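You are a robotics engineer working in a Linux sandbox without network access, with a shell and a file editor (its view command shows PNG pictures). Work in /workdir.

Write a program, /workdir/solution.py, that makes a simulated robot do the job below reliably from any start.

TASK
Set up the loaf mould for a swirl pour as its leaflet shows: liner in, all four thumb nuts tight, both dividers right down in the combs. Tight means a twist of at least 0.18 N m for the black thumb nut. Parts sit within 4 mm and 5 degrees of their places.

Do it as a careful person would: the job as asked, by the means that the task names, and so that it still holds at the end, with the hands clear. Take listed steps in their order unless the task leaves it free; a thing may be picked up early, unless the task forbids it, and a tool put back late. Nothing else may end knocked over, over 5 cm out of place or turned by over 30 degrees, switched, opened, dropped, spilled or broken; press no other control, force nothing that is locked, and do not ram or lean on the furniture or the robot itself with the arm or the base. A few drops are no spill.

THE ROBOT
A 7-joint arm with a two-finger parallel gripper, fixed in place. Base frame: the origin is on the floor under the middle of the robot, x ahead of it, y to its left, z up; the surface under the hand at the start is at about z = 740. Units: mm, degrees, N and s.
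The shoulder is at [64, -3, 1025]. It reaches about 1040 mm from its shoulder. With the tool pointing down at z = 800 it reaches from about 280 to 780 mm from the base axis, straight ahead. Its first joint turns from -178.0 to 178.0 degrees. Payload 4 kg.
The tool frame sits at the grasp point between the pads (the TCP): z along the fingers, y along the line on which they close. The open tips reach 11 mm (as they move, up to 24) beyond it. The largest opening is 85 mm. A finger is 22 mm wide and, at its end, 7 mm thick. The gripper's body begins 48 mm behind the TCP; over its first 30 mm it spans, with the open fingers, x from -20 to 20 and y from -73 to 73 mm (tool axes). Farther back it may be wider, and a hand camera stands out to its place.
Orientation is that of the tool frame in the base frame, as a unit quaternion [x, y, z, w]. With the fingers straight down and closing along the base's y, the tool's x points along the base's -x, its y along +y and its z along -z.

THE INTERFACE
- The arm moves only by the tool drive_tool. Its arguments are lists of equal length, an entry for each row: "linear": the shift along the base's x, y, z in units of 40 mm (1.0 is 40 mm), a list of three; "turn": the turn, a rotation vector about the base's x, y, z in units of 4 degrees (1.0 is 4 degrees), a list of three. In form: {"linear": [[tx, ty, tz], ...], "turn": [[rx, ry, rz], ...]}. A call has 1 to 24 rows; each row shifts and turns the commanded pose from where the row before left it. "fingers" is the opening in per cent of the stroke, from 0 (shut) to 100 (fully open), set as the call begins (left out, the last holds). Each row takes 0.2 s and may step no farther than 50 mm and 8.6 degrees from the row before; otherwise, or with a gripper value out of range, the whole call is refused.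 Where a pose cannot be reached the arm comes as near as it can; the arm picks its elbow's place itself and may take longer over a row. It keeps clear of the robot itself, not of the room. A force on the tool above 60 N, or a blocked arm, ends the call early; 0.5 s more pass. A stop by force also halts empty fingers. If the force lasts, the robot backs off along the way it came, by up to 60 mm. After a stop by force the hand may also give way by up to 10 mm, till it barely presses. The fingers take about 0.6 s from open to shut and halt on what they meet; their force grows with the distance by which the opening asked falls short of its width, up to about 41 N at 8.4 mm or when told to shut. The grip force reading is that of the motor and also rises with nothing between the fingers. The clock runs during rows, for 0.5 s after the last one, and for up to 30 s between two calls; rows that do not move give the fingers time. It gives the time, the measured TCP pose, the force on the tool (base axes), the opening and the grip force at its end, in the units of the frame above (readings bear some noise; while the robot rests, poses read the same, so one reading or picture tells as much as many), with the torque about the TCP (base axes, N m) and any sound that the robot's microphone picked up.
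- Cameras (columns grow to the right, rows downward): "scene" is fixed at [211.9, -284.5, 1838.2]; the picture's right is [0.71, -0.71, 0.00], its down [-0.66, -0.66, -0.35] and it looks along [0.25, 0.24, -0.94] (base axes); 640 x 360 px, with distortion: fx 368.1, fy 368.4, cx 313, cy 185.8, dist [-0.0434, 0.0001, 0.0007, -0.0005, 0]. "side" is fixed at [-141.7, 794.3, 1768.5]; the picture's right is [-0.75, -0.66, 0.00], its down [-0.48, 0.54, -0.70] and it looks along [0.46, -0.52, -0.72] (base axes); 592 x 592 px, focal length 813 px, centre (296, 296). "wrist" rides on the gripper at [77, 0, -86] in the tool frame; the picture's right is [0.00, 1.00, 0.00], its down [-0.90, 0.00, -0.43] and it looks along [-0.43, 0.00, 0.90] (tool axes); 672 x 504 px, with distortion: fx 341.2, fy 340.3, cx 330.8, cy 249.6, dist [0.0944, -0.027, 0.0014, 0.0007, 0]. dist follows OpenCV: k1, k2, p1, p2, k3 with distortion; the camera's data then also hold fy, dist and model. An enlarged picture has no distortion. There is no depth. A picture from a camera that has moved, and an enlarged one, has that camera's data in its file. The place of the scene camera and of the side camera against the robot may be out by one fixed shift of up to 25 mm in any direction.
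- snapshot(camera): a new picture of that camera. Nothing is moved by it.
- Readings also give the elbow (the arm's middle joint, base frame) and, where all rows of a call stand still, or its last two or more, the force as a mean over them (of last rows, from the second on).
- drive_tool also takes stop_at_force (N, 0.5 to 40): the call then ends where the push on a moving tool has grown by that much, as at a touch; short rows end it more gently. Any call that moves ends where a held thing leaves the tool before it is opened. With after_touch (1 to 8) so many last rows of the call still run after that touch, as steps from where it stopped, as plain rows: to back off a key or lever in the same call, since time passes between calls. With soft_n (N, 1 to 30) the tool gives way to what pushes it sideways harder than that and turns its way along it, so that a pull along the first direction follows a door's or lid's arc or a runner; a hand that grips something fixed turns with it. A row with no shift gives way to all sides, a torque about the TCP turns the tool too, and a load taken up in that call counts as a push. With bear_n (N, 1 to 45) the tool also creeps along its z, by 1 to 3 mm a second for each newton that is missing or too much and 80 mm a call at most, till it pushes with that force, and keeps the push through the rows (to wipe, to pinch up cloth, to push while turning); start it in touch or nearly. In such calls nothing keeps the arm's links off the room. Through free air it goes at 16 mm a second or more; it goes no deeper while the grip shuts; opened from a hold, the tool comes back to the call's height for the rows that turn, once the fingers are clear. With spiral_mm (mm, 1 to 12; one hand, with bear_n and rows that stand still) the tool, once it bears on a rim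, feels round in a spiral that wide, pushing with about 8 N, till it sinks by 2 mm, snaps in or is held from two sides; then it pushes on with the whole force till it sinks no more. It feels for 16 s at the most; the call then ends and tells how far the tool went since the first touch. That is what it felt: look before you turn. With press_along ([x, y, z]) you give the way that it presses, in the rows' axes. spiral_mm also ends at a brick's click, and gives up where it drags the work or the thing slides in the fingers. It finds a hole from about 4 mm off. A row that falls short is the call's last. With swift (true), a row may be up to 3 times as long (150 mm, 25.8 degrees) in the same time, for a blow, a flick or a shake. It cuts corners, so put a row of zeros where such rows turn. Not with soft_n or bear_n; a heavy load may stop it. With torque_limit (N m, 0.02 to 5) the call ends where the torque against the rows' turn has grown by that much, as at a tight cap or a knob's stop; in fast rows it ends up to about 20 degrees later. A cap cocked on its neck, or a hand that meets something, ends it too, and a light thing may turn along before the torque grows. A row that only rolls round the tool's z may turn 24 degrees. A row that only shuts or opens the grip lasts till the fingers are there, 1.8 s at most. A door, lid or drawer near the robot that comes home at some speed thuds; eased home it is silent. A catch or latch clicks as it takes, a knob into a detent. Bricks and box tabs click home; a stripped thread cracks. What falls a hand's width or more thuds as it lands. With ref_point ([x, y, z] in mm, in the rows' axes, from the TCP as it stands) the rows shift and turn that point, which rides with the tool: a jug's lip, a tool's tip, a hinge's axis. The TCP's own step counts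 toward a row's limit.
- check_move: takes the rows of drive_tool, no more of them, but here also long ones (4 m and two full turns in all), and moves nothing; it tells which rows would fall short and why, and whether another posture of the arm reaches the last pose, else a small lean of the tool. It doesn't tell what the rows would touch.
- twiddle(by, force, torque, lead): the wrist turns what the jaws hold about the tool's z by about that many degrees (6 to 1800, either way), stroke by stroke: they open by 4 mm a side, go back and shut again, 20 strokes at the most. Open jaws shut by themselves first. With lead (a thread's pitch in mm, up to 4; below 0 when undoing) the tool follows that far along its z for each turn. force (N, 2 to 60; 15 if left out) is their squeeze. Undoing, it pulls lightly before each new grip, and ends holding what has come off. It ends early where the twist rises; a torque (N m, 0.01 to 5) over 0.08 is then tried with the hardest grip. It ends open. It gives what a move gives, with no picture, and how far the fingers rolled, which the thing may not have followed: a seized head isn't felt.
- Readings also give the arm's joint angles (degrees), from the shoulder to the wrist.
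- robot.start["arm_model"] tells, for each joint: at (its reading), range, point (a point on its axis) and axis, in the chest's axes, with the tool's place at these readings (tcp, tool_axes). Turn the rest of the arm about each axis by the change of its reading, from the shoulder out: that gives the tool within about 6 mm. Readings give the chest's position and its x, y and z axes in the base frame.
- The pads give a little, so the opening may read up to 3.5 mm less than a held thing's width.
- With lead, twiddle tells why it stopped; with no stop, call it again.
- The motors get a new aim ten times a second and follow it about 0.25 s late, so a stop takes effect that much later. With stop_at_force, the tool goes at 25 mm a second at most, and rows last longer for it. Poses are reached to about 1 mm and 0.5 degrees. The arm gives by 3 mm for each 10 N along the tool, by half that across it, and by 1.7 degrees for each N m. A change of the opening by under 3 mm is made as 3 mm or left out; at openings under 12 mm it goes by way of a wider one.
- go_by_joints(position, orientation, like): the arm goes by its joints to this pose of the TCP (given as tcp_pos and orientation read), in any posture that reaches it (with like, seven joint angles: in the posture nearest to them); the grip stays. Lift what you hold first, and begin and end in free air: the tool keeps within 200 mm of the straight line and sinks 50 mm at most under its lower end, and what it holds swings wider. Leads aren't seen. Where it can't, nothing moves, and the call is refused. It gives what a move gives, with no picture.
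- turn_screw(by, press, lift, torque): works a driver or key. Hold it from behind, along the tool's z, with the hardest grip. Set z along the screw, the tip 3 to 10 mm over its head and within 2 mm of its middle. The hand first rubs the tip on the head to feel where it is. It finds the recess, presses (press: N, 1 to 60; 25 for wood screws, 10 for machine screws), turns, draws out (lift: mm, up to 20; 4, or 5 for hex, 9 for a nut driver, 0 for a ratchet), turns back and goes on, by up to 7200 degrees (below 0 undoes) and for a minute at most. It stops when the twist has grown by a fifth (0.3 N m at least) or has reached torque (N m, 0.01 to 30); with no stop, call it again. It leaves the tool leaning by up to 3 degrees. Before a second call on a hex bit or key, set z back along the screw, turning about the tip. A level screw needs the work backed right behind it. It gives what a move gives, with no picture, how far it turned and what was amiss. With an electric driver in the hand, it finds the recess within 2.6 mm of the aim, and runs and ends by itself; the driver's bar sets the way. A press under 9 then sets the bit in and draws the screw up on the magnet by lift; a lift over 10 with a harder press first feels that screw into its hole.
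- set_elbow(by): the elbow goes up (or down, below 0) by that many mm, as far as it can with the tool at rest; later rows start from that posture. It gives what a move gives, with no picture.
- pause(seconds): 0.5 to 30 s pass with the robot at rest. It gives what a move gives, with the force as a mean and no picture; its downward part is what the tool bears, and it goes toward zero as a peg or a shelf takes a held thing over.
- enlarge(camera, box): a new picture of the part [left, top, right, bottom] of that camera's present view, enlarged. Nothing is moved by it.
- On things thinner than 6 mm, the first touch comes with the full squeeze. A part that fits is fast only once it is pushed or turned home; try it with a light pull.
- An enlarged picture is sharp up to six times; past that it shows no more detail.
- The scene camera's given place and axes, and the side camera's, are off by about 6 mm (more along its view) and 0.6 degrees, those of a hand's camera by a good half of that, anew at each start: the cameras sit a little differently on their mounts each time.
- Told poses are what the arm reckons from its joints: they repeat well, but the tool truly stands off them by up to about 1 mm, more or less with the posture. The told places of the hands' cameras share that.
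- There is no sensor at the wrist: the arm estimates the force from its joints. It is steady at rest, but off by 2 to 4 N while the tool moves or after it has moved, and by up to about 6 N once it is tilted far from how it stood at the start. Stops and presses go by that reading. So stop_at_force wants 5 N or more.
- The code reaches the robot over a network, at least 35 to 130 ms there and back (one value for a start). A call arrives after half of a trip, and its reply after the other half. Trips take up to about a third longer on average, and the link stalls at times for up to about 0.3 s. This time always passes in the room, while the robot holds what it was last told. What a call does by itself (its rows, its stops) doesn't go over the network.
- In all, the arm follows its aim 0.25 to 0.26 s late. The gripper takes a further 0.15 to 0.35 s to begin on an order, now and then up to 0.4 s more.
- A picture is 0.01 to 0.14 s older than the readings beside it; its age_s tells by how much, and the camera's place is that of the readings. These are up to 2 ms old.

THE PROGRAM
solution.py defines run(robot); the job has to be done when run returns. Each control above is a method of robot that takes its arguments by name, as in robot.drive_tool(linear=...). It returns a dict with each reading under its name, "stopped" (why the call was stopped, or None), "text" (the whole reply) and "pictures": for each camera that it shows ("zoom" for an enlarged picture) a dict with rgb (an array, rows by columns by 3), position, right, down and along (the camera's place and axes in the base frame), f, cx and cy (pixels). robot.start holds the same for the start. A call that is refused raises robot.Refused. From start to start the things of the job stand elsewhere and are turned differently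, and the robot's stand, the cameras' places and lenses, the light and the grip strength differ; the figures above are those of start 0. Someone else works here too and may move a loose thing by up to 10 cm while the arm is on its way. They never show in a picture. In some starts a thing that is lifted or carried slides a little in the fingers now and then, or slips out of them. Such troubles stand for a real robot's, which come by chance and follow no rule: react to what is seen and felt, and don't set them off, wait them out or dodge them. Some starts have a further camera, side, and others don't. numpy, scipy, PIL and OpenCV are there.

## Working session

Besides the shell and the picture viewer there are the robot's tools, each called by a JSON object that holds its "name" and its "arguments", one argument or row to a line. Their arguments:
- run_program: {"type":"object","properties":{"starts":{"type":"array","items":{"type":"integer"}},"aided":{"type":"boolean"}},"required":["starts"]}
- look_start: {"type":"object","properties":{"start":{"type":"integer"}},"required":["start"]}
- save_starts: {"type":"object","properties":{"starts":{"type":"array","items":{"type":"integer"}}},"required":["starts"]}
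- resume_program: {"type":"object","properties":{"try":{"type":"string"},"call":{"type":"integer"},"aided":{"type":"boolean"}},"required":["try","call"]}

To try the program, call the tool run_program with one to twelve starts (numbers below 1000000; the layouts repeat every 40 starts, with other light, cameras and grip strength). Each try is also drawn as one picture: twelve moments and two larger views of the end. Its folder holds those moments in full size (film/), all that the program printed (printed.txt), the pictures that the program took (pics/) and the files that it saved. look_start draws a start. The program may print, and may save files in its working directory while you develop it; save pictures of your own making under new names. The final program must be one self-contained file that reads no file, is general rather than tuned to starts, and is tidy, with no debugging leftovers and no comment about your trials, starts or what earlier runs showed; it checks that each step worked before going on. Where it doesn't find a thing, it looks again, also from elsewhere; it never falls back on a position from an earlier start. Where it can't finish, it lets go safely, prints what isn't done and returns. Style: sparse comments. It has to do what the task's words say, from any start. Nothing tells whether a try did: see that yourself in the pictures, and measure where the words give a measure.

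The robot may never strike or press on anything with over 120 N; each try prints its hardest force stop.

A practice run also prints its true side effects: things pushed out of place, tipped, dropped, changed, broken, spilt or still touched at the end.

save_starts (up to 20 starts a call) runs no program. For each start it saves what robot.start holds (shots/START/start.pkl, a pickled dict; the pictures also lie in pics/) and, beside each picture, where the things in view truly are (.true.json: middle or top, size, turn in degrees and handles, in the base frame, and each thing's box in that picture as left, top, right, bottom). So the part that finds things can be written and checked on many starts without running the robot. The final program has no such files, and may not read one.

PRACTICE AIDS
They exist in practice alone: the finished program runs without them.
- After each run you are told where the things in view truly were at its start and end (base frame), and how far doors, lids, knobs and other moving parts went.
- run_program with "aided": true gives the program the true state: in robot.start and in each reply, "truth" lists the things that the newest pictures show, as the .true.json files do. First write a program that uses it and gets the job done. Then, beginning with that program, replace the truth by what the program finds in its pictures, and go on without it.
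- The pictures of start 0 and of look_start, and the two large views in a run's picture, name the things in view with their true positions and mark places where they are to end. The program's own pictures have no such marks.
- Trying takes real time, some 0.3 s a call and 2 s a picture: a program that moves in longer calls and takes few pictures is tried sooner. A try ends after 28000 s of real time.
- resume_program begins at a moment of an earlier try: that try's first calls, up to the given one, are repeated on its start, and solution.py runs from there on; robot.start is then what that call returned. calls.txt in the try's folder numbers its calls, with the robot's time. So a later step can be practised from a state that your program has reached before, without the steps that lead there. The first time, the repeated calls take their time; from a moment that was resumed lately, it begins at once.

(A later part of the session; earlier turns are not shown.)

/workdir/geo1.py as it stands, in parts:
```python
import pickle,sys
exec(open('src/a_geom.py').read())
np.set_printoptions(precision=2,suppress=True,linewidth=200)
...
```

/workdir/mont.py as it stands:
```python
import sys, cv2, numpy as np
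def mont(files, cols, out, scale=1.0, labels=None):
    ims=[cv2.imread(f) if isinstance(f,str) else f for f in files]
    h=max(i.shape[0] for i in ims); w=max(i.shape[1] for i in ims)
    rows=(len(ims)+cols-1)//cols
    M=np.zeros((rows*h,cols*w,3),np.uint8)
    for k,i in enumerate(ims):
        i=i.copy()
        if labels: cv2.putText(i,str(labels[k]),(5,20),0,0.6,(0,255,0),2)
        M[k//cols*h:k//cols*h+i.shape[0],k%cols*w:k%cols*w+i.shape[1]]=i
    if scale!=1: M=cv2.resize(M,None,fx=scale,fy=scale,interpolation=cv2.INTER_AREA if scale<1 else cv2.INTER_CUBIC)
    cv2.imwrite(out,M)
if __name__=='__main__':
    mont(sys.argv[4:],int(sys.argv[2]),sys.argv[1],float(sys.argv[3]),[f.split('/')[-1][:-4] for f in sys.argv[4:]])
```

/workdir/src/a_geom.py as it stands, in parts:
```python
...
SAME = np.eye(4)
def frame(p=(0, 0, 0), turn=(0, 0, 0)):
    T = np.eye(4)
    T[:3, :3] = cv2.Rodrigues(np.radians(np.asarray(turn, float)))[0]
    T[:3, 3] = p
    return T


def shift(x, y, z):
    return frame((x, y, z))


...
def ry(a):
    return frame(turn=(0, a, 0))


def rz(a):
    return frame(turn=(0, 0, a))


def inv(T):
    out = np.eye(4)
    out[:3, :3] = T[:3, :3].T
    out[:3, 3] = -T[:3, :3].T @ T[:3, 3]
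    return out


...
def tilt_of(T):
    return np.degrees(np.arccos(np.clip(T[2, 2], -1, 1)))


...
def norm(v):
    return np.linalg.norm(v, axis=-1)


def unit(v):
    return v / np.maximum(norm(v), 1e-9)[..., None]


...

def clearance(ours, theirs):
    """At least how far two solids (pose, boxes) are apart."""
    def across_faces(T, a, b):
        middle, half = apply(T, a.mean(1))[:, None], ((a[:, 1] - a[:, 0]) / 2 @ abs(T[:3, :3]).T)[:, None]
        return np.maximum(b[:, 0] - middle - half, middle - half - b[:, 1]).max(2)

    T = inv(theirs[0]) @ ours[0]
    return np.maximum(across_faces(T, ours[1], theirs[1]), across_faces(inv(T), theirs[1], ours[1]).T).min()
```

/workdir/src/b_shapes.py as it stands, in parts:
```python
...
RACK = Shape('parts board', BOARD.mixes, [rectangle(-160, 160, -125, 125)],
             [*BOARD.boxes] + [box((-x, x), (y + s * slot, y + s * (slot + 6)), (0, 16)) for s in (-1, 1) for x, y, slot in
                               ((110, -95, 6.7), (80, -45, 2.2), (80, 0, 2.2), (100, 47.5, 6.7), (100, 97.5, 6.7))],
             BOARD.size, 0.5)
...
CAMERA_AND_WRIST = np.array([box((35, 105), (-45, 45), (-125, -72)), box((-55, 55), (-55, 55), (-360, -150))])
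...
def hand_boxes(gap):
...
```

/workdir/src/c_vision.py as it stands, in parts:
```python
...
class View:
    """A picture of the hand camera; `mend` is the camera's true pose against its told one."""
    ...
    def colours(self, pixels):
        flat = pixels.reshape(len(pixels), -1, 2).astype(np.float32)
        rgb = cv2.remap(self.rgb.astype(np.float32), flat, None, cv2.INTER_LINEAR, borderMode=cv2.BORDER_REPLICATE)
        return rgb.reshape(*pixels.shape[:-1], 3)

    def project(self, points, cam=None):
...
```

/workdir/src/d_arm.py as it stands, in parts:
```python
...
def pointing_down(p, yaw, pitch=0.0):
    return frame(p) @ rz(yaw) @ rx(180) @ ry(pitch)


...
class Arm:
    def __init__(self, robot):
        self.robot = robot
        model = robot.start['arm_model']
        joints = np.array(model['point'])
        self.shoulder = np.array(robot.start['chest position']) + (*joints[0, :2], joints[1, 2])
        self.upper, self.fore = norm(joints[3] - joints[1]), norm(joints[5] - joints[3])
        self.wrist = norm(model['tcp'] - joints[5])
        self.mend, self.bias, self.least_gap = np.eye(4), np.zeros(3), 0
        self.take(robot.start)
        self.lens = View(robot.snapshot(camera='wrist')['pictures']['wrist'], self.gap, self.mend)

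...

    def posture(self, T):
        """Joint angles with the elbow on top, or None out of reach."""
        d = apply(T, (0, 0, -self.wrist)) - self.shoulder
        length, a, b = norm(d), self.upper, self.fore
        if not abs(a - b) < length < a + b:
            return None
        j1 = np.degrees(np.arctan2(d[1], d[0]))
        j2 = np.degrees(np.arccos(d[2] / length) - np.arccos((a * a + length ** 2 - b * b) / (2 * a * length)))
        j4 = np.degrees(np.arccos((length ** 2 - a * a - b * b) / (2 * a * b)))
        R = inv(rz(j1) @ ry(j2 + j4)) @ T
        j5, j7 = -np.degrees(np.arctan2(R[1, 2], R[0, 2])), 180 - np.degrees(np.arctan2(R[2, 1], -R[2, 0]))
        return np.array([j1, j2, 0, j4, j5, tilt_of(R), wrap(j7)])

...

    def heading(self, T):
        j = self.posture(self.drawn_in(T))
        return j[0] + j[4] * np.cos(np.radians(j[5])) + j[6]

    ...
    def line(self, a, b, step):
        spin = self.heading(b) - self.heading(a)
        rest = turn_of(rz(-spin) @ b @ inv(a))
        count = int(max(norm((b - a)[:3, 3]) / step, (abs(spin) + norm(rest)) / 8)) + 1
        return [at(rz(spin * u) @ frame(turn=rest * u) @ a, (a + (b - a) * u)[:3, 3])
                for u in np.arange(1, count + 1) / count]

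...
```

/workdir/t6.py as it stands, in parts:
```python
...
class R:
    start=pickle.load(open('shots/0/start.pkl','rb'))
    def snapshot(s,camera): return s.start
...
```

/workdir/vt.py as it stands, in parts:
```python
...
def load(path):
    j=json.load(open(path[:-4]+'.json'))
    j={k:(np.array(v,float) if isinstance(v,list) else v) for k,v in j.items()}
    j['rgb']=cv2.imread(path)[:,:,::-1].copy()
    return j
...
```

```bash
cd /workdir; grep -l "" runs/*/log.txt | wc -l; grep -n "SLIPPED\|left the tool" runs/*/log.txt | cut -c1-260 | head -40; cat e16.py; cat t14.py; cat ld.py
```

```text
76
runs/026_start25/log.txt:199:  277 #205    . drive 16 [-93.3  461.03 111.33] {} t 297.4 p 602.4 -446.4 910.8 F -3.0 -1.2 0.0 M 0.15 -0.42 -0.03 g 40.2 0.0 j -43 56 0 42 -7 75 43 stopped in row 4: the held thing left the tool; the commande
runs/026_start3/log.txt:80:  129 #91    . drive 4 [ 0.  0. 30.] {} t 140.8 p 436.9 119.0 855.0 F 0.1 -0.3 -0.6 M -0.04 0.41 -0.15 g 0.0 20.5 j 18 26 0 112 0 41 -22 stopped in row 4: the held thing left the tool; the commande
runs/027_start25/log.txt:37:   72 #49    . drive 16 [  -1.2  -326.75   90.31] {} t 75.8 p 551.7 189.7 962.3 F -1.9 -0.2 1.4 M 0.07 -0.19 -0.04 g 0.0 19.1 j 18 34 -5 76 3 70 -8 heard: thud stopped in row 6: the held thing left the tool; the commande
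runs/027_start25/log.txt:38:   72 #49 SLIPPED long wall
runs/027_start45/log.txt:62:  126 #72    . drive 16 [ -37.7  -450.73   91.05] {} t 118.6 p 567.5 257.6 962.9 F -0.4 1.2 -0.4 M -0.21 0.24 0.06 g 0.0 30.1 j 27 39 0 66 0 75 -30 stopped in row 4: the held thing left the tool; the commande
runs/027_start45/log.txt:63:  126 #72 SLIPPED long wall
runs/027_start45/log.txt:432: 1358 #448    . go_by 0  {} t 1019.9 p 633.8 -471.7 962.9 F 1.3 2.1 -1.0 M -0.41 0.07 -0.17 g 0.0 32.5 j -40 56 0 34 0 75 -2 heard: thud stopped: the held thing left the tool; the commanded pose is
runs/027_start45/log.txt:433: 1358 #448 SLIPPED nut
runs/027_start47/log.txt:174:  316 #178    . drive 8 [-109.35 -114.06   90.96] {} t 266.5 p 620.3 235.3 954.2 F 2.4 0.6 -0.4 M -0.28 0.28 0.22 g 0.0 23.2 j 22 45 -2 56 1 79 -25 stopped in row 4: the held thing left the tool; the commande
runs/027_start47/log.txt:175:  316 #178 SLIPPED short wall
runs/028_start47/log.txt:145:  222 #149    . drive 8 [-109.15 -114.89   95.44] {} t 227.8 p 578.3 191.4 953.2 F 2.1 0.7 0.2 M -0.26 0.26 0.18 g 0.0 25.0 j 20 37 -1 72 0 71 -21 heard: thud stopped in row 6: the held thing left the tool; the commande
runs/028_start47/log.txt:146:  222 #149 SLIPPED short wall
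runs/028_start50/log.txt:71:  120 #80    . drive 17 [-124.72 -465.03   94.98] {} t 124.9 p 569.8 345.0 963.6 F -0.6 0.6 -0.9 M 0.03 0.03 -0.03 g 0.0 33.4 j 34 46 0 53 0 81 -46 heard: thud stopped in row 5: the held thing left the tool; the commande
runs/028_start50/log.txt:72:  120 #80 SLIPPED long wall
runs/028_start53/log.txt:146:  227 #149    . drive 19 [ -0.42  -0.18 -75.29] {'stop_at_force': 8} t 225.5 p 421.8 43.4 865.6 F -1.0 1.0 -0.1 M -0.04 -0.08 0.22 g 0.0 35.8 j 7 22 1 117 -1 40 -5 stopped in row 11: the held thing left the tool; the command
runs/028_start53/log.txt:147:  227 #149 SLIPPED short wall
runs/029_start25/log.txt:43:   78 #59    . drive 24 [ -0.28  -0.07 -93.61] {'stop_at_force': 8} t 88.0 p 530.2 -77.0 899.3 F -0.6 -0.3 -1.8 M -0.03 -0.22 0.1 g 0.0 18.2 j -11 32 -14 95 24 56 76 stopped in row 9: the held thing left the tool; the commande
runs/029_start25/log.txt:44:   78 #59 SLIPPED long wall
runs/029_start45/log.txt:294:  500 #328    . drive 16 [-63.58 461.53 121.91] {} t 489.2 p 623.2 -441.8 911.4 F 0.2 1.2 0.0 M -0.32 0.13 -0.13 g 0.0 17.4 j -41 60 1 34 -8 79 42 stopped in row 4: the held thing left the tool; the commande
runs/029_start45/log.txt:295:  500 #328 SLIPPED comb
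runs/029_start47/log.txt:251:  433 #294    . drive 2 [  0.58   4.71 -42.9 ] {'stop_at_force': 12} t 412.0 p 564.5 49.7 931.4 F 0.7 -0.4 2.7 M -0.09 0.04 0.05 g 0.0 24.3 j -8 35 -24 83 15 66 71 stopped in row 2: the held thing left the tool; the commande
runs/029_start47/log.txt:252:  433 #294 SLIPPED liner
runs/030_start70/log.txt:117:  238 #138    . drive 3 [ 0.  0. 30.] {} t 213.6 p 412.0 170.4 854.5 F 1.7 0.1 -2.7 M 0.01 0.27 -0.06 g 0.0 22.5 j 26 26 0 113 0 40 -33 stopped in row 3: the held thing left the tool; the commande
runs/030_start70/log.txt:118:  238 #138 SLIPPED short wall
runs/031_start62/log.txt:66:  147 #77    . drive 3 [ 0.  0. 30.] {} t 118.2 p 566.6 308.9 863.0 F 0.4 -0.9 -1.7 M 0.09 0.13 0.02 g 0.0 27.8 j 31 48 0 68 0 64 -26 stopped in row 3: the held thing left the tool; the commande
runs/031_start62/log.txt:67:  147 #77 SLIPPED long wall
runs/031_start72/log.txt:466: 1557 #501    . go_by 0  {} t 1095.6 p 654.3 -211.2 960.2 F 2.0 7.5 -1.0 M -0.64 0.01 0.03 g 0.0 30.8 j -21 49 -1 47 0 84 5 heard: thud stopped: the held thing left the tool; the commanded pose is
runs/031_start72/log.txt:467: 1557 #501 SLIPPED nut
runs/031_start89/log.txt:72:  156 #82    . drive 17 [-130.58 -474.25   99.01] {} t 126.8 p 625.6 251.7 962.6 F 0.5 0.2 -0.6 M -0.09 0.15 0.0 g 0.0 19.2 j 24 47 0 50 0 83 -46 stopped in row 6: the held thing left the tool; the commande
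runs/031_start89/log.txt:73:  156 #82 SLIPPED long wall
runs/031_start93/log.txt:31:   84 #43    . drive 16 [ -32.7  -317.48   95.34] {} t 72.1 p 487.3 224.4 961.5 F -2.2 -1.0 -1.6 M 0.16 -0.19 -0.09 g 0.0 23.8 j 24 28 -4 86 2 66 -15 heard: thud stopped in row 6: the held thing left the tool; the commande
runs/031_start93/log.txt:32:   84 #43 SLIPPED long wall
def around(job,c):
    views=[]
    for dx,dy in ((-70,-120),(70,-120),(0,0),(70,120),(-70,120)):
        job.travel(job.arm.drawn_in(pointing_down((c[0]+dx,c[1]+dy,1040),0,22)))
        views.append(job.arm.look())
    return views
def drop(job,shape,place,rng):
    arm=job.arm; way=WAYS[shape]
    place=job.fetch(shape,place)
    T=job.above(place,max(way.entry+45,ROD_TOP+20+shape.size[2]-place[2,3]))
    z=CLEAR_Z+max(shape.size[2],25)
    up,over=[arm.drawn_in(at(P,(*P[:2,3],max(P[2,3],z)))) for P in (arm.pose,T)]
    poses=[arm.pose]
    for W in (up,over,T): poses+=arm.line(poses[-1],W,40)
    k=int(rng.integers(2,len(poses)))
    try:
        arm.rows(poses[1:k+1]); arm.least_gap=0
        arm.rows((poses[k+1:k+4]+[poses[-1]]*3)[:3] if k+3>=len(poses) else poses[k+1:k+4],fingers=float(min(100,(arm.gap+12)/.85)))
    except Slipped: pass
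    job.held=None; arm.pause(2); arm.rise(60)
    c=(arm.pose[:2,3]+job.source[:2,3]*0+0); c[0]=np.clip(c[0]-20,420,580)
    views=around(job,c); tr=arm.robot.truth
    log('DROP',shape.name,k,len(poses),c,[v.n for v in views])
    pickle.dump(dict(shape=shape.name,c=c,views=[v.n for v in views],truth=tr,base=job.base,source=job.source,placed=[(s.name,T) for s,T in job.placed]),open(f'drop{_N[0]:04d}.pkl','wb'))
def run(robot):
    robot=Spy(robot); job=Job(robot); arm=job.arm
    rng=np.random.default_rng(int(abs(robot.start['pictures']['wrist']['rgb'].astype(int).sum())))
    LW=lambda s: shift(0,s*WALL_Y,WALL_TOP)@rz(90+90*s)
    P={LONG:LW(1),SHORT:shift(DADO_X,0,69)@rz(90),LINER:shift(0,0,73),COMB:shift(ROD_X,0,83)@rz(-90),DIVIDER:shift(0,10,103)}
    steps=[lambda:job.long_wall(-1),lambda:job.long_wall(1),lambda:job.short_wall(-1),lambda:job.short_wall(1),job.liner,lambda:job.comb(-1),lambda:job.comb(1)]
    k,drops=[(0,[LONG,COMB,SHORT]),(1,[LONG,LINER,DIVIDER]),(2,[SHORT,LINER,DIVIDER]),(3,[SHORT,COMB,DIVIDER]),(4,[LINER,DIVIDER,COMB]),(5,[COMB,DIVIDER]),(0,[LONG,LINER,LONG]),(1,[LONG,COMB,SHORT])][rng.integers(8)]
    try:
        job.survey()
        for s in steps[:k]: s()
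        for shape in drops:
            try: drop(job,shape,P[shape],rng)
            except Trouble as e: log('TROUBLE',repr(e))
    except (Trouble,Slipped) as e: log('TROUBLE',repr(e)); print(repr(e))
exec(open('/workdir/ld.py').read())
import sys
SH={s.name:s for s in (BASE,LONG,SHORT,LINER,COMB,DIVIDER,NUT)}
N={'long wall':'long mould','short wall':'short mould','liner':'liner','comb':'comb','divider':'divider'}
def overlay(view,shape,T,ends=()):
    im=view.rgb[...,::-1].copy()
    for e in ends:
        q=np.rint(view.project(e)).astype(int); cv2.line(im,tuple(q[0].tolist()),tuple(q[1].tolist()),(255,128,0),1)
    for a,b,_,_ in shape.wire.lines:
        for x in view.project(apply(T,np.linspace(a,b,max(2,int(norm(b-a)/4))))): cv2.circle(im,tuple(np.rint(np.clip(x,-1e4,1e4)).astype(int).tolist()),1,(0,255,0),-1)
    return im
for f in sorted(glob.glob(sys.argv[1])):
    d=pickle.load(open(f,'rb')); views=[getview(os.path.dirname(f),n) for n in d['views']]; shape=SH[d['shape']]
    th=d['truth']; th=th['things'] if isinstance(th,dict) else th
    known=[(d['base']@rel,SH[n].boxes,0.) for n,rel in [('base',SAME)]+d['placed']]
    cache=f+'.known'
    if not os.path.exists(cache):
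        more=[]
        for s,y,z,yaws in ((RACK,325,751,np.arange(-45,45,1.5)),(BOARD,-325,751,np.arange(-45,45,1.5))):
            (sc,T),=search(s,views,z,d['base'][:2,3]+(0,y),100,yaws,1); fit=Fit([(s,SAME)],T,views,(3,3,.3,.1,.1,2),known)
            if fit.share>.5 and fit.seen>40: more.append((fit.T,s.boxes,0.))
        for s in (LONG,SHORT,DIVIDER,LINER,COMB):
            if s is shape: continue
            for sc,T in search(s,views,751+s.size[2],d['base'][:2,3]+(0,325 if WAYS[s].side==LEFT else -325),200,np.arange(0,360/len(WAYS[s].turns),1.5),3):
                fit=Fit([(s,SAME)],T,views,(3,3,.7,.3,.3,1.5),known)
                if fit.share>.6 and sc*fit.share>.35: more.append((fit.T,s.boxes,0.))
        pickle.dump(more,open(cache,'wb'))
    known+=pickle.load(open(cache,'rb'))
    t=time.time()
    fits=search_any_way(shape,views,(shift(*d['c'],740),np.array([box((-260,260),(-330,330),(-4,190))])),known)
    if len(sys.argv)>2: known=known+[(fits[0].T,shape.boxes,0.)]; fits=search_any_way(shape,views,(shift(*d['c'],740),np.array([box((-260,260),(-330,330),(-4,190))])),known); print([(round(w),T[:3,3].round().tolist()) for w,T in DBG[1][:6]])
    c=(shape.wire.points.min(0)+shape.wire.points.max(0))/2
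    print(f[14:-4],shape.name,len(known),'edges',len(DBG[0]),f'{time.time()-t:.0f}s/{DBG[2]:.0f}')
    out=[]
    for fit in fits:
        p=apply(fit.T,c)
        if all(norm(p-q)>12 for q in out) and len(out)<2:
            out.append(p); x=min([x for x in th if N[shape.name] in x['name']],key=lambda x:norm(x['centre']-p))
            print(f"     {fit.worth:.0f} {fit.share:.2f}/{fit.seen} hue {hue_share(shape,fit.T,views,known):.2f} tilt {tilt_of(fit.T):.0f}/{x['tilt']} err",(x['centre']-p).round(),p.round())
    cv2.imwrite(f'v/seek_{f[14:16]}_{f[-8:-4]}.png',np.hstack([overlay(views[k],shape,fits[0].T if fits else SAME,DBG[0]) for k in (0,3)]))
import pickle,glob,time
for f in sorted(glob.glob('/workdir/src/[a-z]*_*.py')): exec(compile(open(f).read(),f,'exec'))
np.set_printoptions(precision=2,suppress=True,linewidth=200)
from mont import mont
def pz(T): return f'[{T[0,3]:.2f} {T[1,3]:.2f} {T[2,3]:.2f} y{yaw_of(T):.2f} t{tilt_of(T):.2f}]'
def logviews(s):
    log,T=pickle.load(open(f'/workdir/runs/005_start{s}/log.pkl','rb'))
    x=pickle.load(open(f'/workdir/v/cal{s}.pkl','rb'))
    return {t:View(p,85,frame(x[6:9],x[9:12])) for t,st,p in log},T
def mkview(d):
    v=View.__new__(View); v.__dict__.update(d); return v
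def shrink(v,k):
    w=mkview(v.__dict__); w.rgb=cv2.resize(v.rgb,None,fx=k,fy=k,interpolation=cv2.INTER_AREA); w.f=v.f*k; w.centre=(v.centre+.5)*k-.5; return w
def crop(fit,k=0,size=150,S=300):
    view,pts,pix,nor=fit.marks[k]
    c=view.project(apply(fit.T,(0,0,-6))); r=norm(view.project(apply(fit.T,(0,0,-6))+22*view.cam[:3,0])-c); sc=S/(2*r)
    M=np.float32([[sc,0,S/2-sc*c[0]],[0,sc,S/2-sc*c[1]]])
    im=cv2.warpAffine(view.rgb[...,::-1].copy(),M,(S,S),flags=cv2.INTER_CUBIC)
    q=view.project(apply(fit.T,pts)); e=((q-pix)*nor).sum(1)
    for a,x in zip(q,e): cv2.circle(im,tuple(np.rint(((a-c)*sc+S/2)*16).astype(int).tolist()),24,(0,255,0) if abs(x)<.8 else (0,0,255),-1,cv2.LINE_AA,4)
    return im
import re,json,os
def getview(d,n):
    v=mkview(pickle.load(open(f'{d}/view{n:04d}.pkl','rb')))
    k=sorted(glob.glob(f'{d}/view*.pkl')).index(f'{d}/view{n:04d}.pkl')
    f=sorted([g for g in glob.glob(f'{d}/pics/*.png') if int(g.split('/')[-1].split('_')[0])>1],key=lambda g:int(g.split('/')[-1].split('_')[0]))
    v.rgb=cv2.imread(f[k])[...,::-1].copy(); return v
def sizes(pat='runs/02[78]_*'):
    for d in sorted(glob.glob(pat)):
        for l in open(d+'/log.txt'):
            m=re.search(r'#(\d+) size (.*) grip \[(.*?)\]\[(.*?)\].*TRUTH \[(.*?)\] tilt (\d+)',l)
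            if m: yield d,int(m[1]),m[2],np.array(m[3].split(),float),np.array(m[4].split(),float),np.array(m[5].split(),float),int(m[6])
```

```bash
cd /workdir; cat > t16.py <<'E'
exec(open('/workdir/ld.py').read())
N={'long wall':'long mould','short wall':'short mould','liner':'liner','comb':'comb','divider':'divider'}
for f in sorted(glob.glob('runs/030_start*/drop*.pkl')):
    d=pickle.load(open(f,'rb')); th=d['truth']; th=th['things'] if isinstance(th,dict) else th
    print(f[14:-4],d['shape'],len(d['placed']),'base',d['base'][:2,3].round(),[( (np.array(x['centre'])-np.r_[d['base'][:2,3],0]).round().astype(int).tolist(),x['tilt'],round(x['yaw'])) for x in th if N[d['shape']] in x['name']])
print(th[0]); print([x['name'] for x in th])
E
python3 t16.py
```

```text
61/drop0059 long wall 0 base [458. -34.] [([57, 436, 789], 0, -7), ([-25, 85, 798], 0, -72)]
61/drop0092 comb 0 base [458. -34.] [([-58, -243, 799], 32, -90), ([91, -336, 758], 0, -87)]
61/drop0125 short wall 0 base [458. -34.] [([187, 39, 746], 90, 116), ([98, 237, 785], 0, -97)]
64/drop0107 long wall 1 base [559. -65.] [([-29, -4, 793], 16, -82), ([40, 5, 790], 0, 98)]
64/drop0140 liner 1 base [559. -65.] [([-6, -204, 793], 13, -106)]
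64/drop0173 divider 1 base [559. -65.] [([-13, 328, 801], 2, -2), ([-61, 204, 825], 84, -18)]
66/drop0157 short wall 2 base [ 504. -130.] [([14, 122, 798], 5, -98), ([59, 231, 785], 0, -96)]
66/drop0190 liner 2 base [ 504. -130.] [([2, -1, 799], 5, 174)]
66/drop0223 divider 2 base [ 504. -130.] [([5, 336, 801], 2, -5), ([-132, 85, 741], 90, -100)]
68/drop0059 long wall 0 base [ 517. -177.] [([-40, 417, 789], 0, 3), ([-24, 235, 829], 115, -31)]
68/drop0092 liner 0 base [ 517. -177.] [([-36, -197, 793], 11, -106)]
68/drop0125 long wall 0 base [ 517. -177.] [([-61, 166, 844], 24, -51), ([3, 212, 802], 178, -20)]
70/drop0290 comb 5 base [451. -76.] [([-35, -60, 840], 0, -92), ([62, -341, 758], 0, -88)]
70/drop0323 divider 5 base [451. -76.] [([42, 334, 801], 2, -7), ([-28, 152, 833], 48, -35)]
74/drop0059 long wall 0 base [ 515. -150.] [([38, 437, 789], 0, 2), ([-19, 80, 798], 0, -68)]
74/drop0092 comb 0 base [ 515. -150.] [([9, 60, 820], 56, -76), ([92, -341, 758], 0, -91)]
74/drop0125 short wall 0 base [ 515. -150.] [([0, 143, 795], 16, -94), ([109, 246, 785], 0, -88)]
78/drop0161 short wall 2 base [583. -72.] [([10, 175, 768], 89, -97), ([57, 225, 785], 0, -98)]
78/drop0194 liner 2 base [583. -72.] [([0, -109, 796], 0, 180)]
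78/drop0227 divider 2 base [583. -72.] [([4, 329, 801], 2, -7), ([-36, 138, 832], 36, -58)]
{'name': 'grooved mould base', 'centre': [584.0, -71.0, 798.0], 'size': [330.0, 150.0, 117.0], 'yaw': -90.0, 'tilt': 0, 'foot_top_z': [740.0, 857.0]}
['grooved mould base', 'purple mould liner', 'long mould wall', 'short mould wall', 'red comb clamp', 'swirl divider', 'long mould wall', 'short mould wall', 'red comb clamp', 'swirl divider', 'black thumb nut', 'black thumb nut', 'black thumb nut', 'black thumb nut', 'slotted parts board']
```

View /workdir/start0/pics/000_side.png

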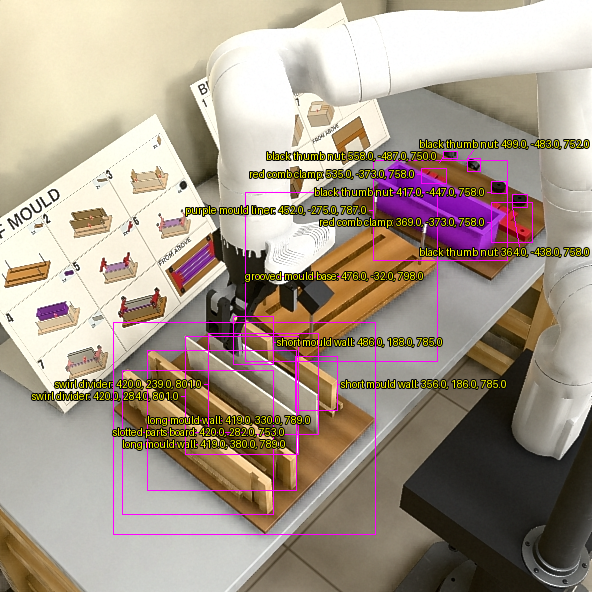

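```bash
cd /workdir; cat > t17.py <<'E'
exec(open('/workdir/ld.py').read())
ims=[]
rows=[]
for s in range(40):
    st=pickle.load(open(f'shots/{s}/start.pkl','rb'))
    tj=json.load(open(glob.glob(f'shots/{s}/pics/*scene.true.json')[0])); th=tj['things'] if isinstance(tj,dict) else tj
    g=lambda n:[x for x in th if n in x['name']]
    if not g('mould base') or not g('slotted'): continue
    b=g('mould base')[0]; r=g('slotted')[0]
    rows.append((r['centre'][0]-b['centre'][0],s,b,r))
rows.sort(key=lambda r:r[0])
for d,s,b,r in rows[:3]+rows[-3:]:
    st=pickle.load(open(f'shots/{s}/start.pkl','rb')); v=View(st['pictures']['scene'],85,SAME)
    xs=np.arange(350,-350,-2.); ys=np.arange(650,-650,-2.)
    grid=np.stack(np.meshgrid(b['centre'][0]+xs,b['centre'][1]+ys,[740],indexing='ij'),-1)[:,:,0]
    im=v.colours(v.project(grid)).astype(np.uint8)[...,::-1].copy()
    for x in (-165,160): cv2.line(im,(0,(350-x)//2),(650,(350-x)//2),(0,255,0),1)
    cv2.putText(im,f"{s} d{d:.0f} byaw{b['yaw']:.0f} ryaw{r['yaw']:.0f}",(5,20),0,.6,(0,0,255),2); ims.append(im)
cv2.imwrite('v/tab.png',np.vstack([np.hstack(ims[k:k+2]) for k in (0,2,4)]))
print([(round(b['yaw']),round(r['yaw'])) for d,s,b,r in rows])
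E
python3 t17.py
```

```text
[(-95, -89), (-88, -91), (-90, -90), (-89, -94), (-91, -87), (-87, -93), (-91, -80), (-93, -85), (-90, -97), (-90, -83), (-89, -87), (-90, -85), (-84, -94), (-105, -93), (-90, -93), (-90, -90), (-102, -87), (-94, -85), (-88, -98), (-93, -84), (-86, -92), (-90, -88), (-90, -91), (-87, -97), (-94, -90), (-99, -95), (-91, -88)]
```

View /workdir/v/tab.png

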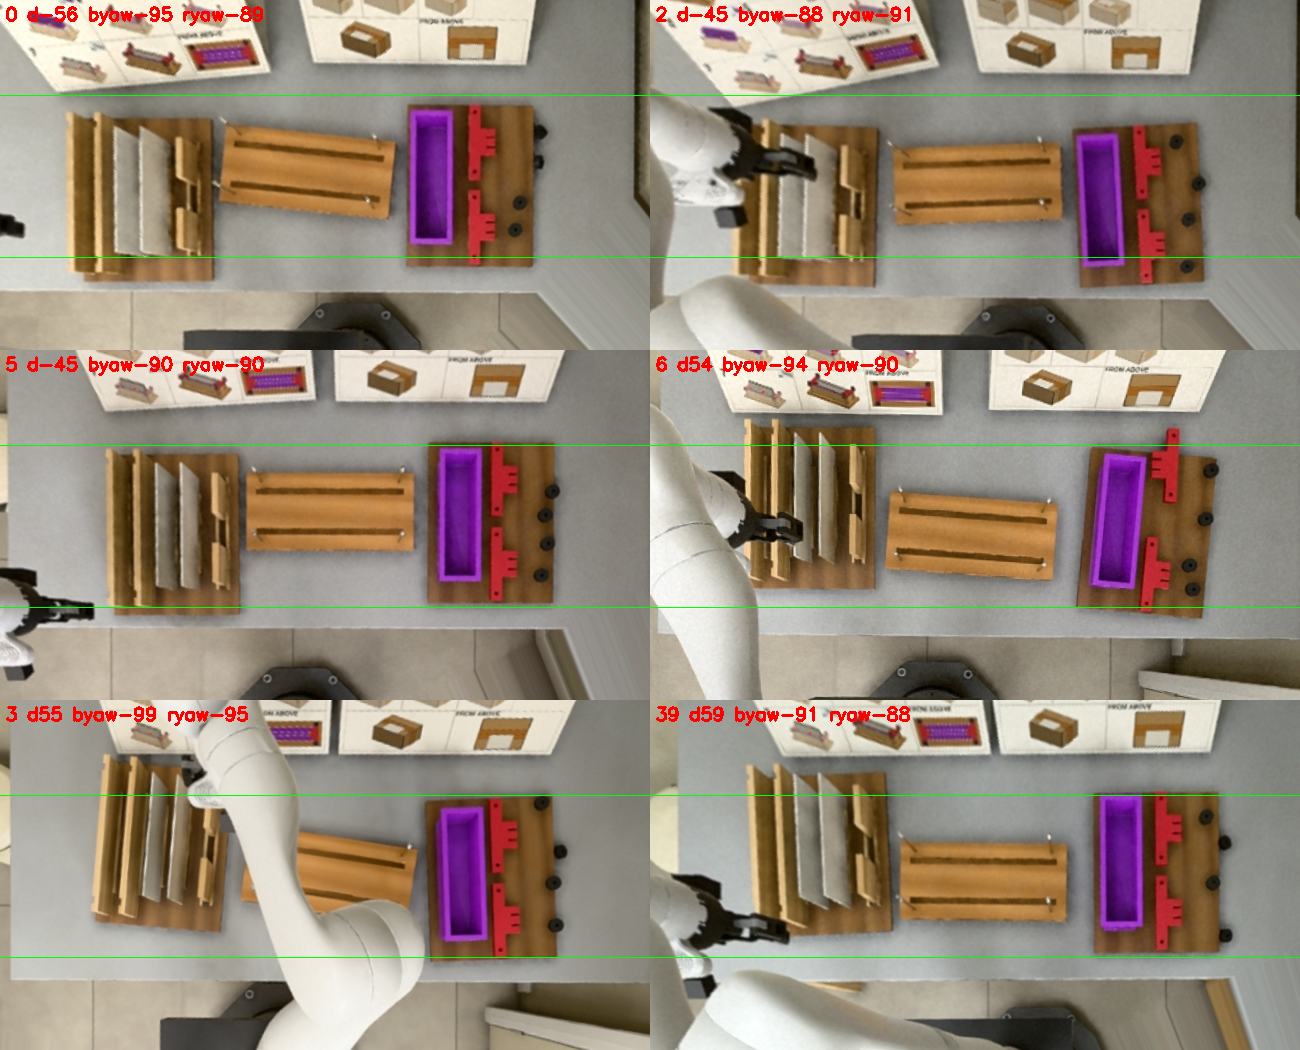

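```bash
cd /workdir; mkdir -p old6; cp src/*.py dev.py old6/; python3 - <<'E'
import re,pickle
st=pickle.load(open('shots/0/start.pkl','rb')); m=st['arm_model']; print(m['range']); print(m['point'], m['tcp'])
def sub(f,a,b):
    s=open(f).read(); assert s.count(a)==1,(f,a,s.count(a)); open(f,'w').write(s.replace(a,b))
A='src/a_geom.py'
s=open(A).read()
s=s[:s.index('def clearance')]+'''def corners(boxes):
    return np.array([p for solid in boxes for p in itertools.product(*solid.T)])


def clearance(ours, theirs):
    """At least how far two solids (pose, boxes) are apart; ours may have a stack of poses."""
    T, a, b = inv(theirs[0]) @ ours[0], ours[1], theirs[1]
    own, other = np.broadcast_arrays(np.swapaxes(T[..., :3, :3], -1, -2), np.eye(3))
    across = [unit(np.cross(own, np.roll(other, k, -2)) + 1e-7) for k in range(3)]
    axes = np.swapaxes(np.concatenate([own, other, *across], -2), -1, -2)
    middle, half = (a.mean(1) @ own + T[..., None, :3, 3]) @ axes, (a[:, 1] - a[:, 0]) / 2 @ abs(own @ axes)
    gaps = [(abs(middle - (lo + hi)[None] / 2 @ axes) - half - (hi - lo)[None] / 2 @ abs(axes)).max(-1) for lo, hi in b]
    return np.min(gaps, (0, -1))
'''
open(A,'w').write(s)
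sub(A,"np.clip(T[2, 2], -1, 1)","np.clip(T[..., 2, 2], -1, 1)")
D='src/d_arm.py'
s=open(D).read()
s=s[:s.index('    def posture')]+'''    def to_wrist(self, T):
        return T[..., :3, 3] - self.wrist * T[..., :3, 2] - self.shoulder

    def posture(self, T):
        """Joint angles with the elbow on top, for one pose or a stack of them."""
        d, a, b = self.to_wrist(T), self.upper, self.fore
        j1 = np.arctan2(d[..., 1], d[..., 0])
        j4 = np.arccos(np.clip((norm(d) ** 2 - a * a - b * b) / (2 * a * b), -1, 1))
        j2 = np.arccos(unit(d)[..., 2]) - np.arctan2(b * np.sin(j4), a + b * np.cos(j4))
        R = Rotation.from_euler('ZY', np.stack([j1, j2 + j4], -1)).inv().as_matrix() @ T[..., :3, :3]
        j5, j7 = -np.arctan2(R[..., 1, 2], R[..., 0, 2]), np.arctan2(R[..., 2, 1], R[..., 2, 0])
        return np.degrees([j1, j2, 0 * j1, j4, j5, np.radians(tilt_of(R)), j7])

    def pose_at(self, j):
        forearm = frame(self.shoulder) @ rz(j[0]) @ ry(j[1]) @ shift(0, 0, self.upper) @ ry(j[3]) @ shift(0, 0, self.fore)
        return forearm @ rz(-j[4]) @ ry(j[5]) @ rz(180 - j[6]) @ shift(0, 0, self.wrist)

    def reaches(self, T):
        j = self.posture(T)
        return (23.5 < j[3]) & (j[3] < 138) & (abs(j[4]) < 100) & (14 < j[5]) & (j[5] < 112) & (abs(j[6]) < 168)

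    def drawn_in(self, T):
        """T, or the nearest pose toward the shoulder that the stretched arm still reaches."""
        d, T = self.to_wrist(T), T.copy()
        room = np.sqrt(np.maximum((self.upper + self.fore - 18) ** 2 - d[..., 2] ** 2, 0))
        T[..., :2, 3] -= unit(d[..., :2]) * np.maximum(norm(d[..., :2]) - room, 0)[..., None]
        return T

'''+s[s.index('    def heading'):]
open(D,'w').write(s)
E
cat > t18.py <<'E'
exec(open('/workdir/ld.py').read())
old={}; exec(open('old6/a_geom.py').read()+open('old6/d_arm.py').read(),old)
def mkarm(cls,s=0):
    st=pickle.load(open(f'/workdir/shots/{s}/start.pkl','rb')); a=cls.__new__(cls); model=st['arm_model']; joints=np.array(model['point'])
    a.shoulder=np.array(st['chest position'])+(*joints[0,:2],joints[1,2]); a.upper,a.fore=norm(joints[3]-joints[1]),norm(joints[5]-joints[3]); a.wrist=norm(model['tcp']-joints[5]); return a
a,b=mkarm(Arm),mkarm(old['Arm']); rng=np.random.default_rng(0)
print(a.upper,a.fore,a.wrist)
Ts=np.array([pointing_down(rng.uniform((350,-400,750),(700,400,1100)),rng.uniform(-180,180),rng.uniform(-60,60)) for _ in range(300)])
J=a.posture(Ts); e=0;n=0
for T,j in zip(Ts,J.T):
    o=b.posture(T)
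    if o is not None: e=max(e,abs(o-j).max(),abs(a.pose_at(j)-T).max(),abs(a.posture(T)-j).max()); n+=1
    e=max(e,abs(a.drawn_in(T)-b.drawn_in(T)).max())
print(e,n,a.reaches(Ts).mean(),a.posture(a.drawn_in(shift(500,0,0)@Ts))[3].min())
ours=np.concatenate([hand_boxes(30),CAMERA_AND_WRIST]); th=(shift(500,0,750)@rz(10),RACK.boxes)
t=time.time(); c=clearance((Ts,ours),th); print(time.time()-t)
t=time.time(); c1=np.array([clearance((T,ours),th) for T in Ts]); print(time.time()-t)
t=time.time(); c0=np.array([old['clearance']((T,ours),th) for T in Ts]); print(time.time()-t,abs(c-c1).max(),(c-c0).min(),(c-c0).max())
E
python3 t18.py
```

```text
[[-175.0, 175.0], [-126.0, 126.0], [-175.0, 175.0], [2.0, 145.0], [-175.0, 175.0], [-117.0, 117.0], [-175.0, 175.0]]
[[60.0, 0.0, -128.4], [64.2, -3.4, 0.0], [104.0, 35.2, 203.0], [133.9, 81.7, 406.1], [253.6, 249.7, 375.0], [316.8, 333.2, 359.2], [316.7, 333.3, 191.7]] [316.7, 333.3, 49.7]
420.73425104215136 314.49049270208474 309.50003231017604
4.547473508864641e-13 257 0.69 25.682881314228798
0.0055196285247802734
0.07361578941345215
0.020386219024658203 0.0 -5.684341886080802e-14 91.15314063586402
```

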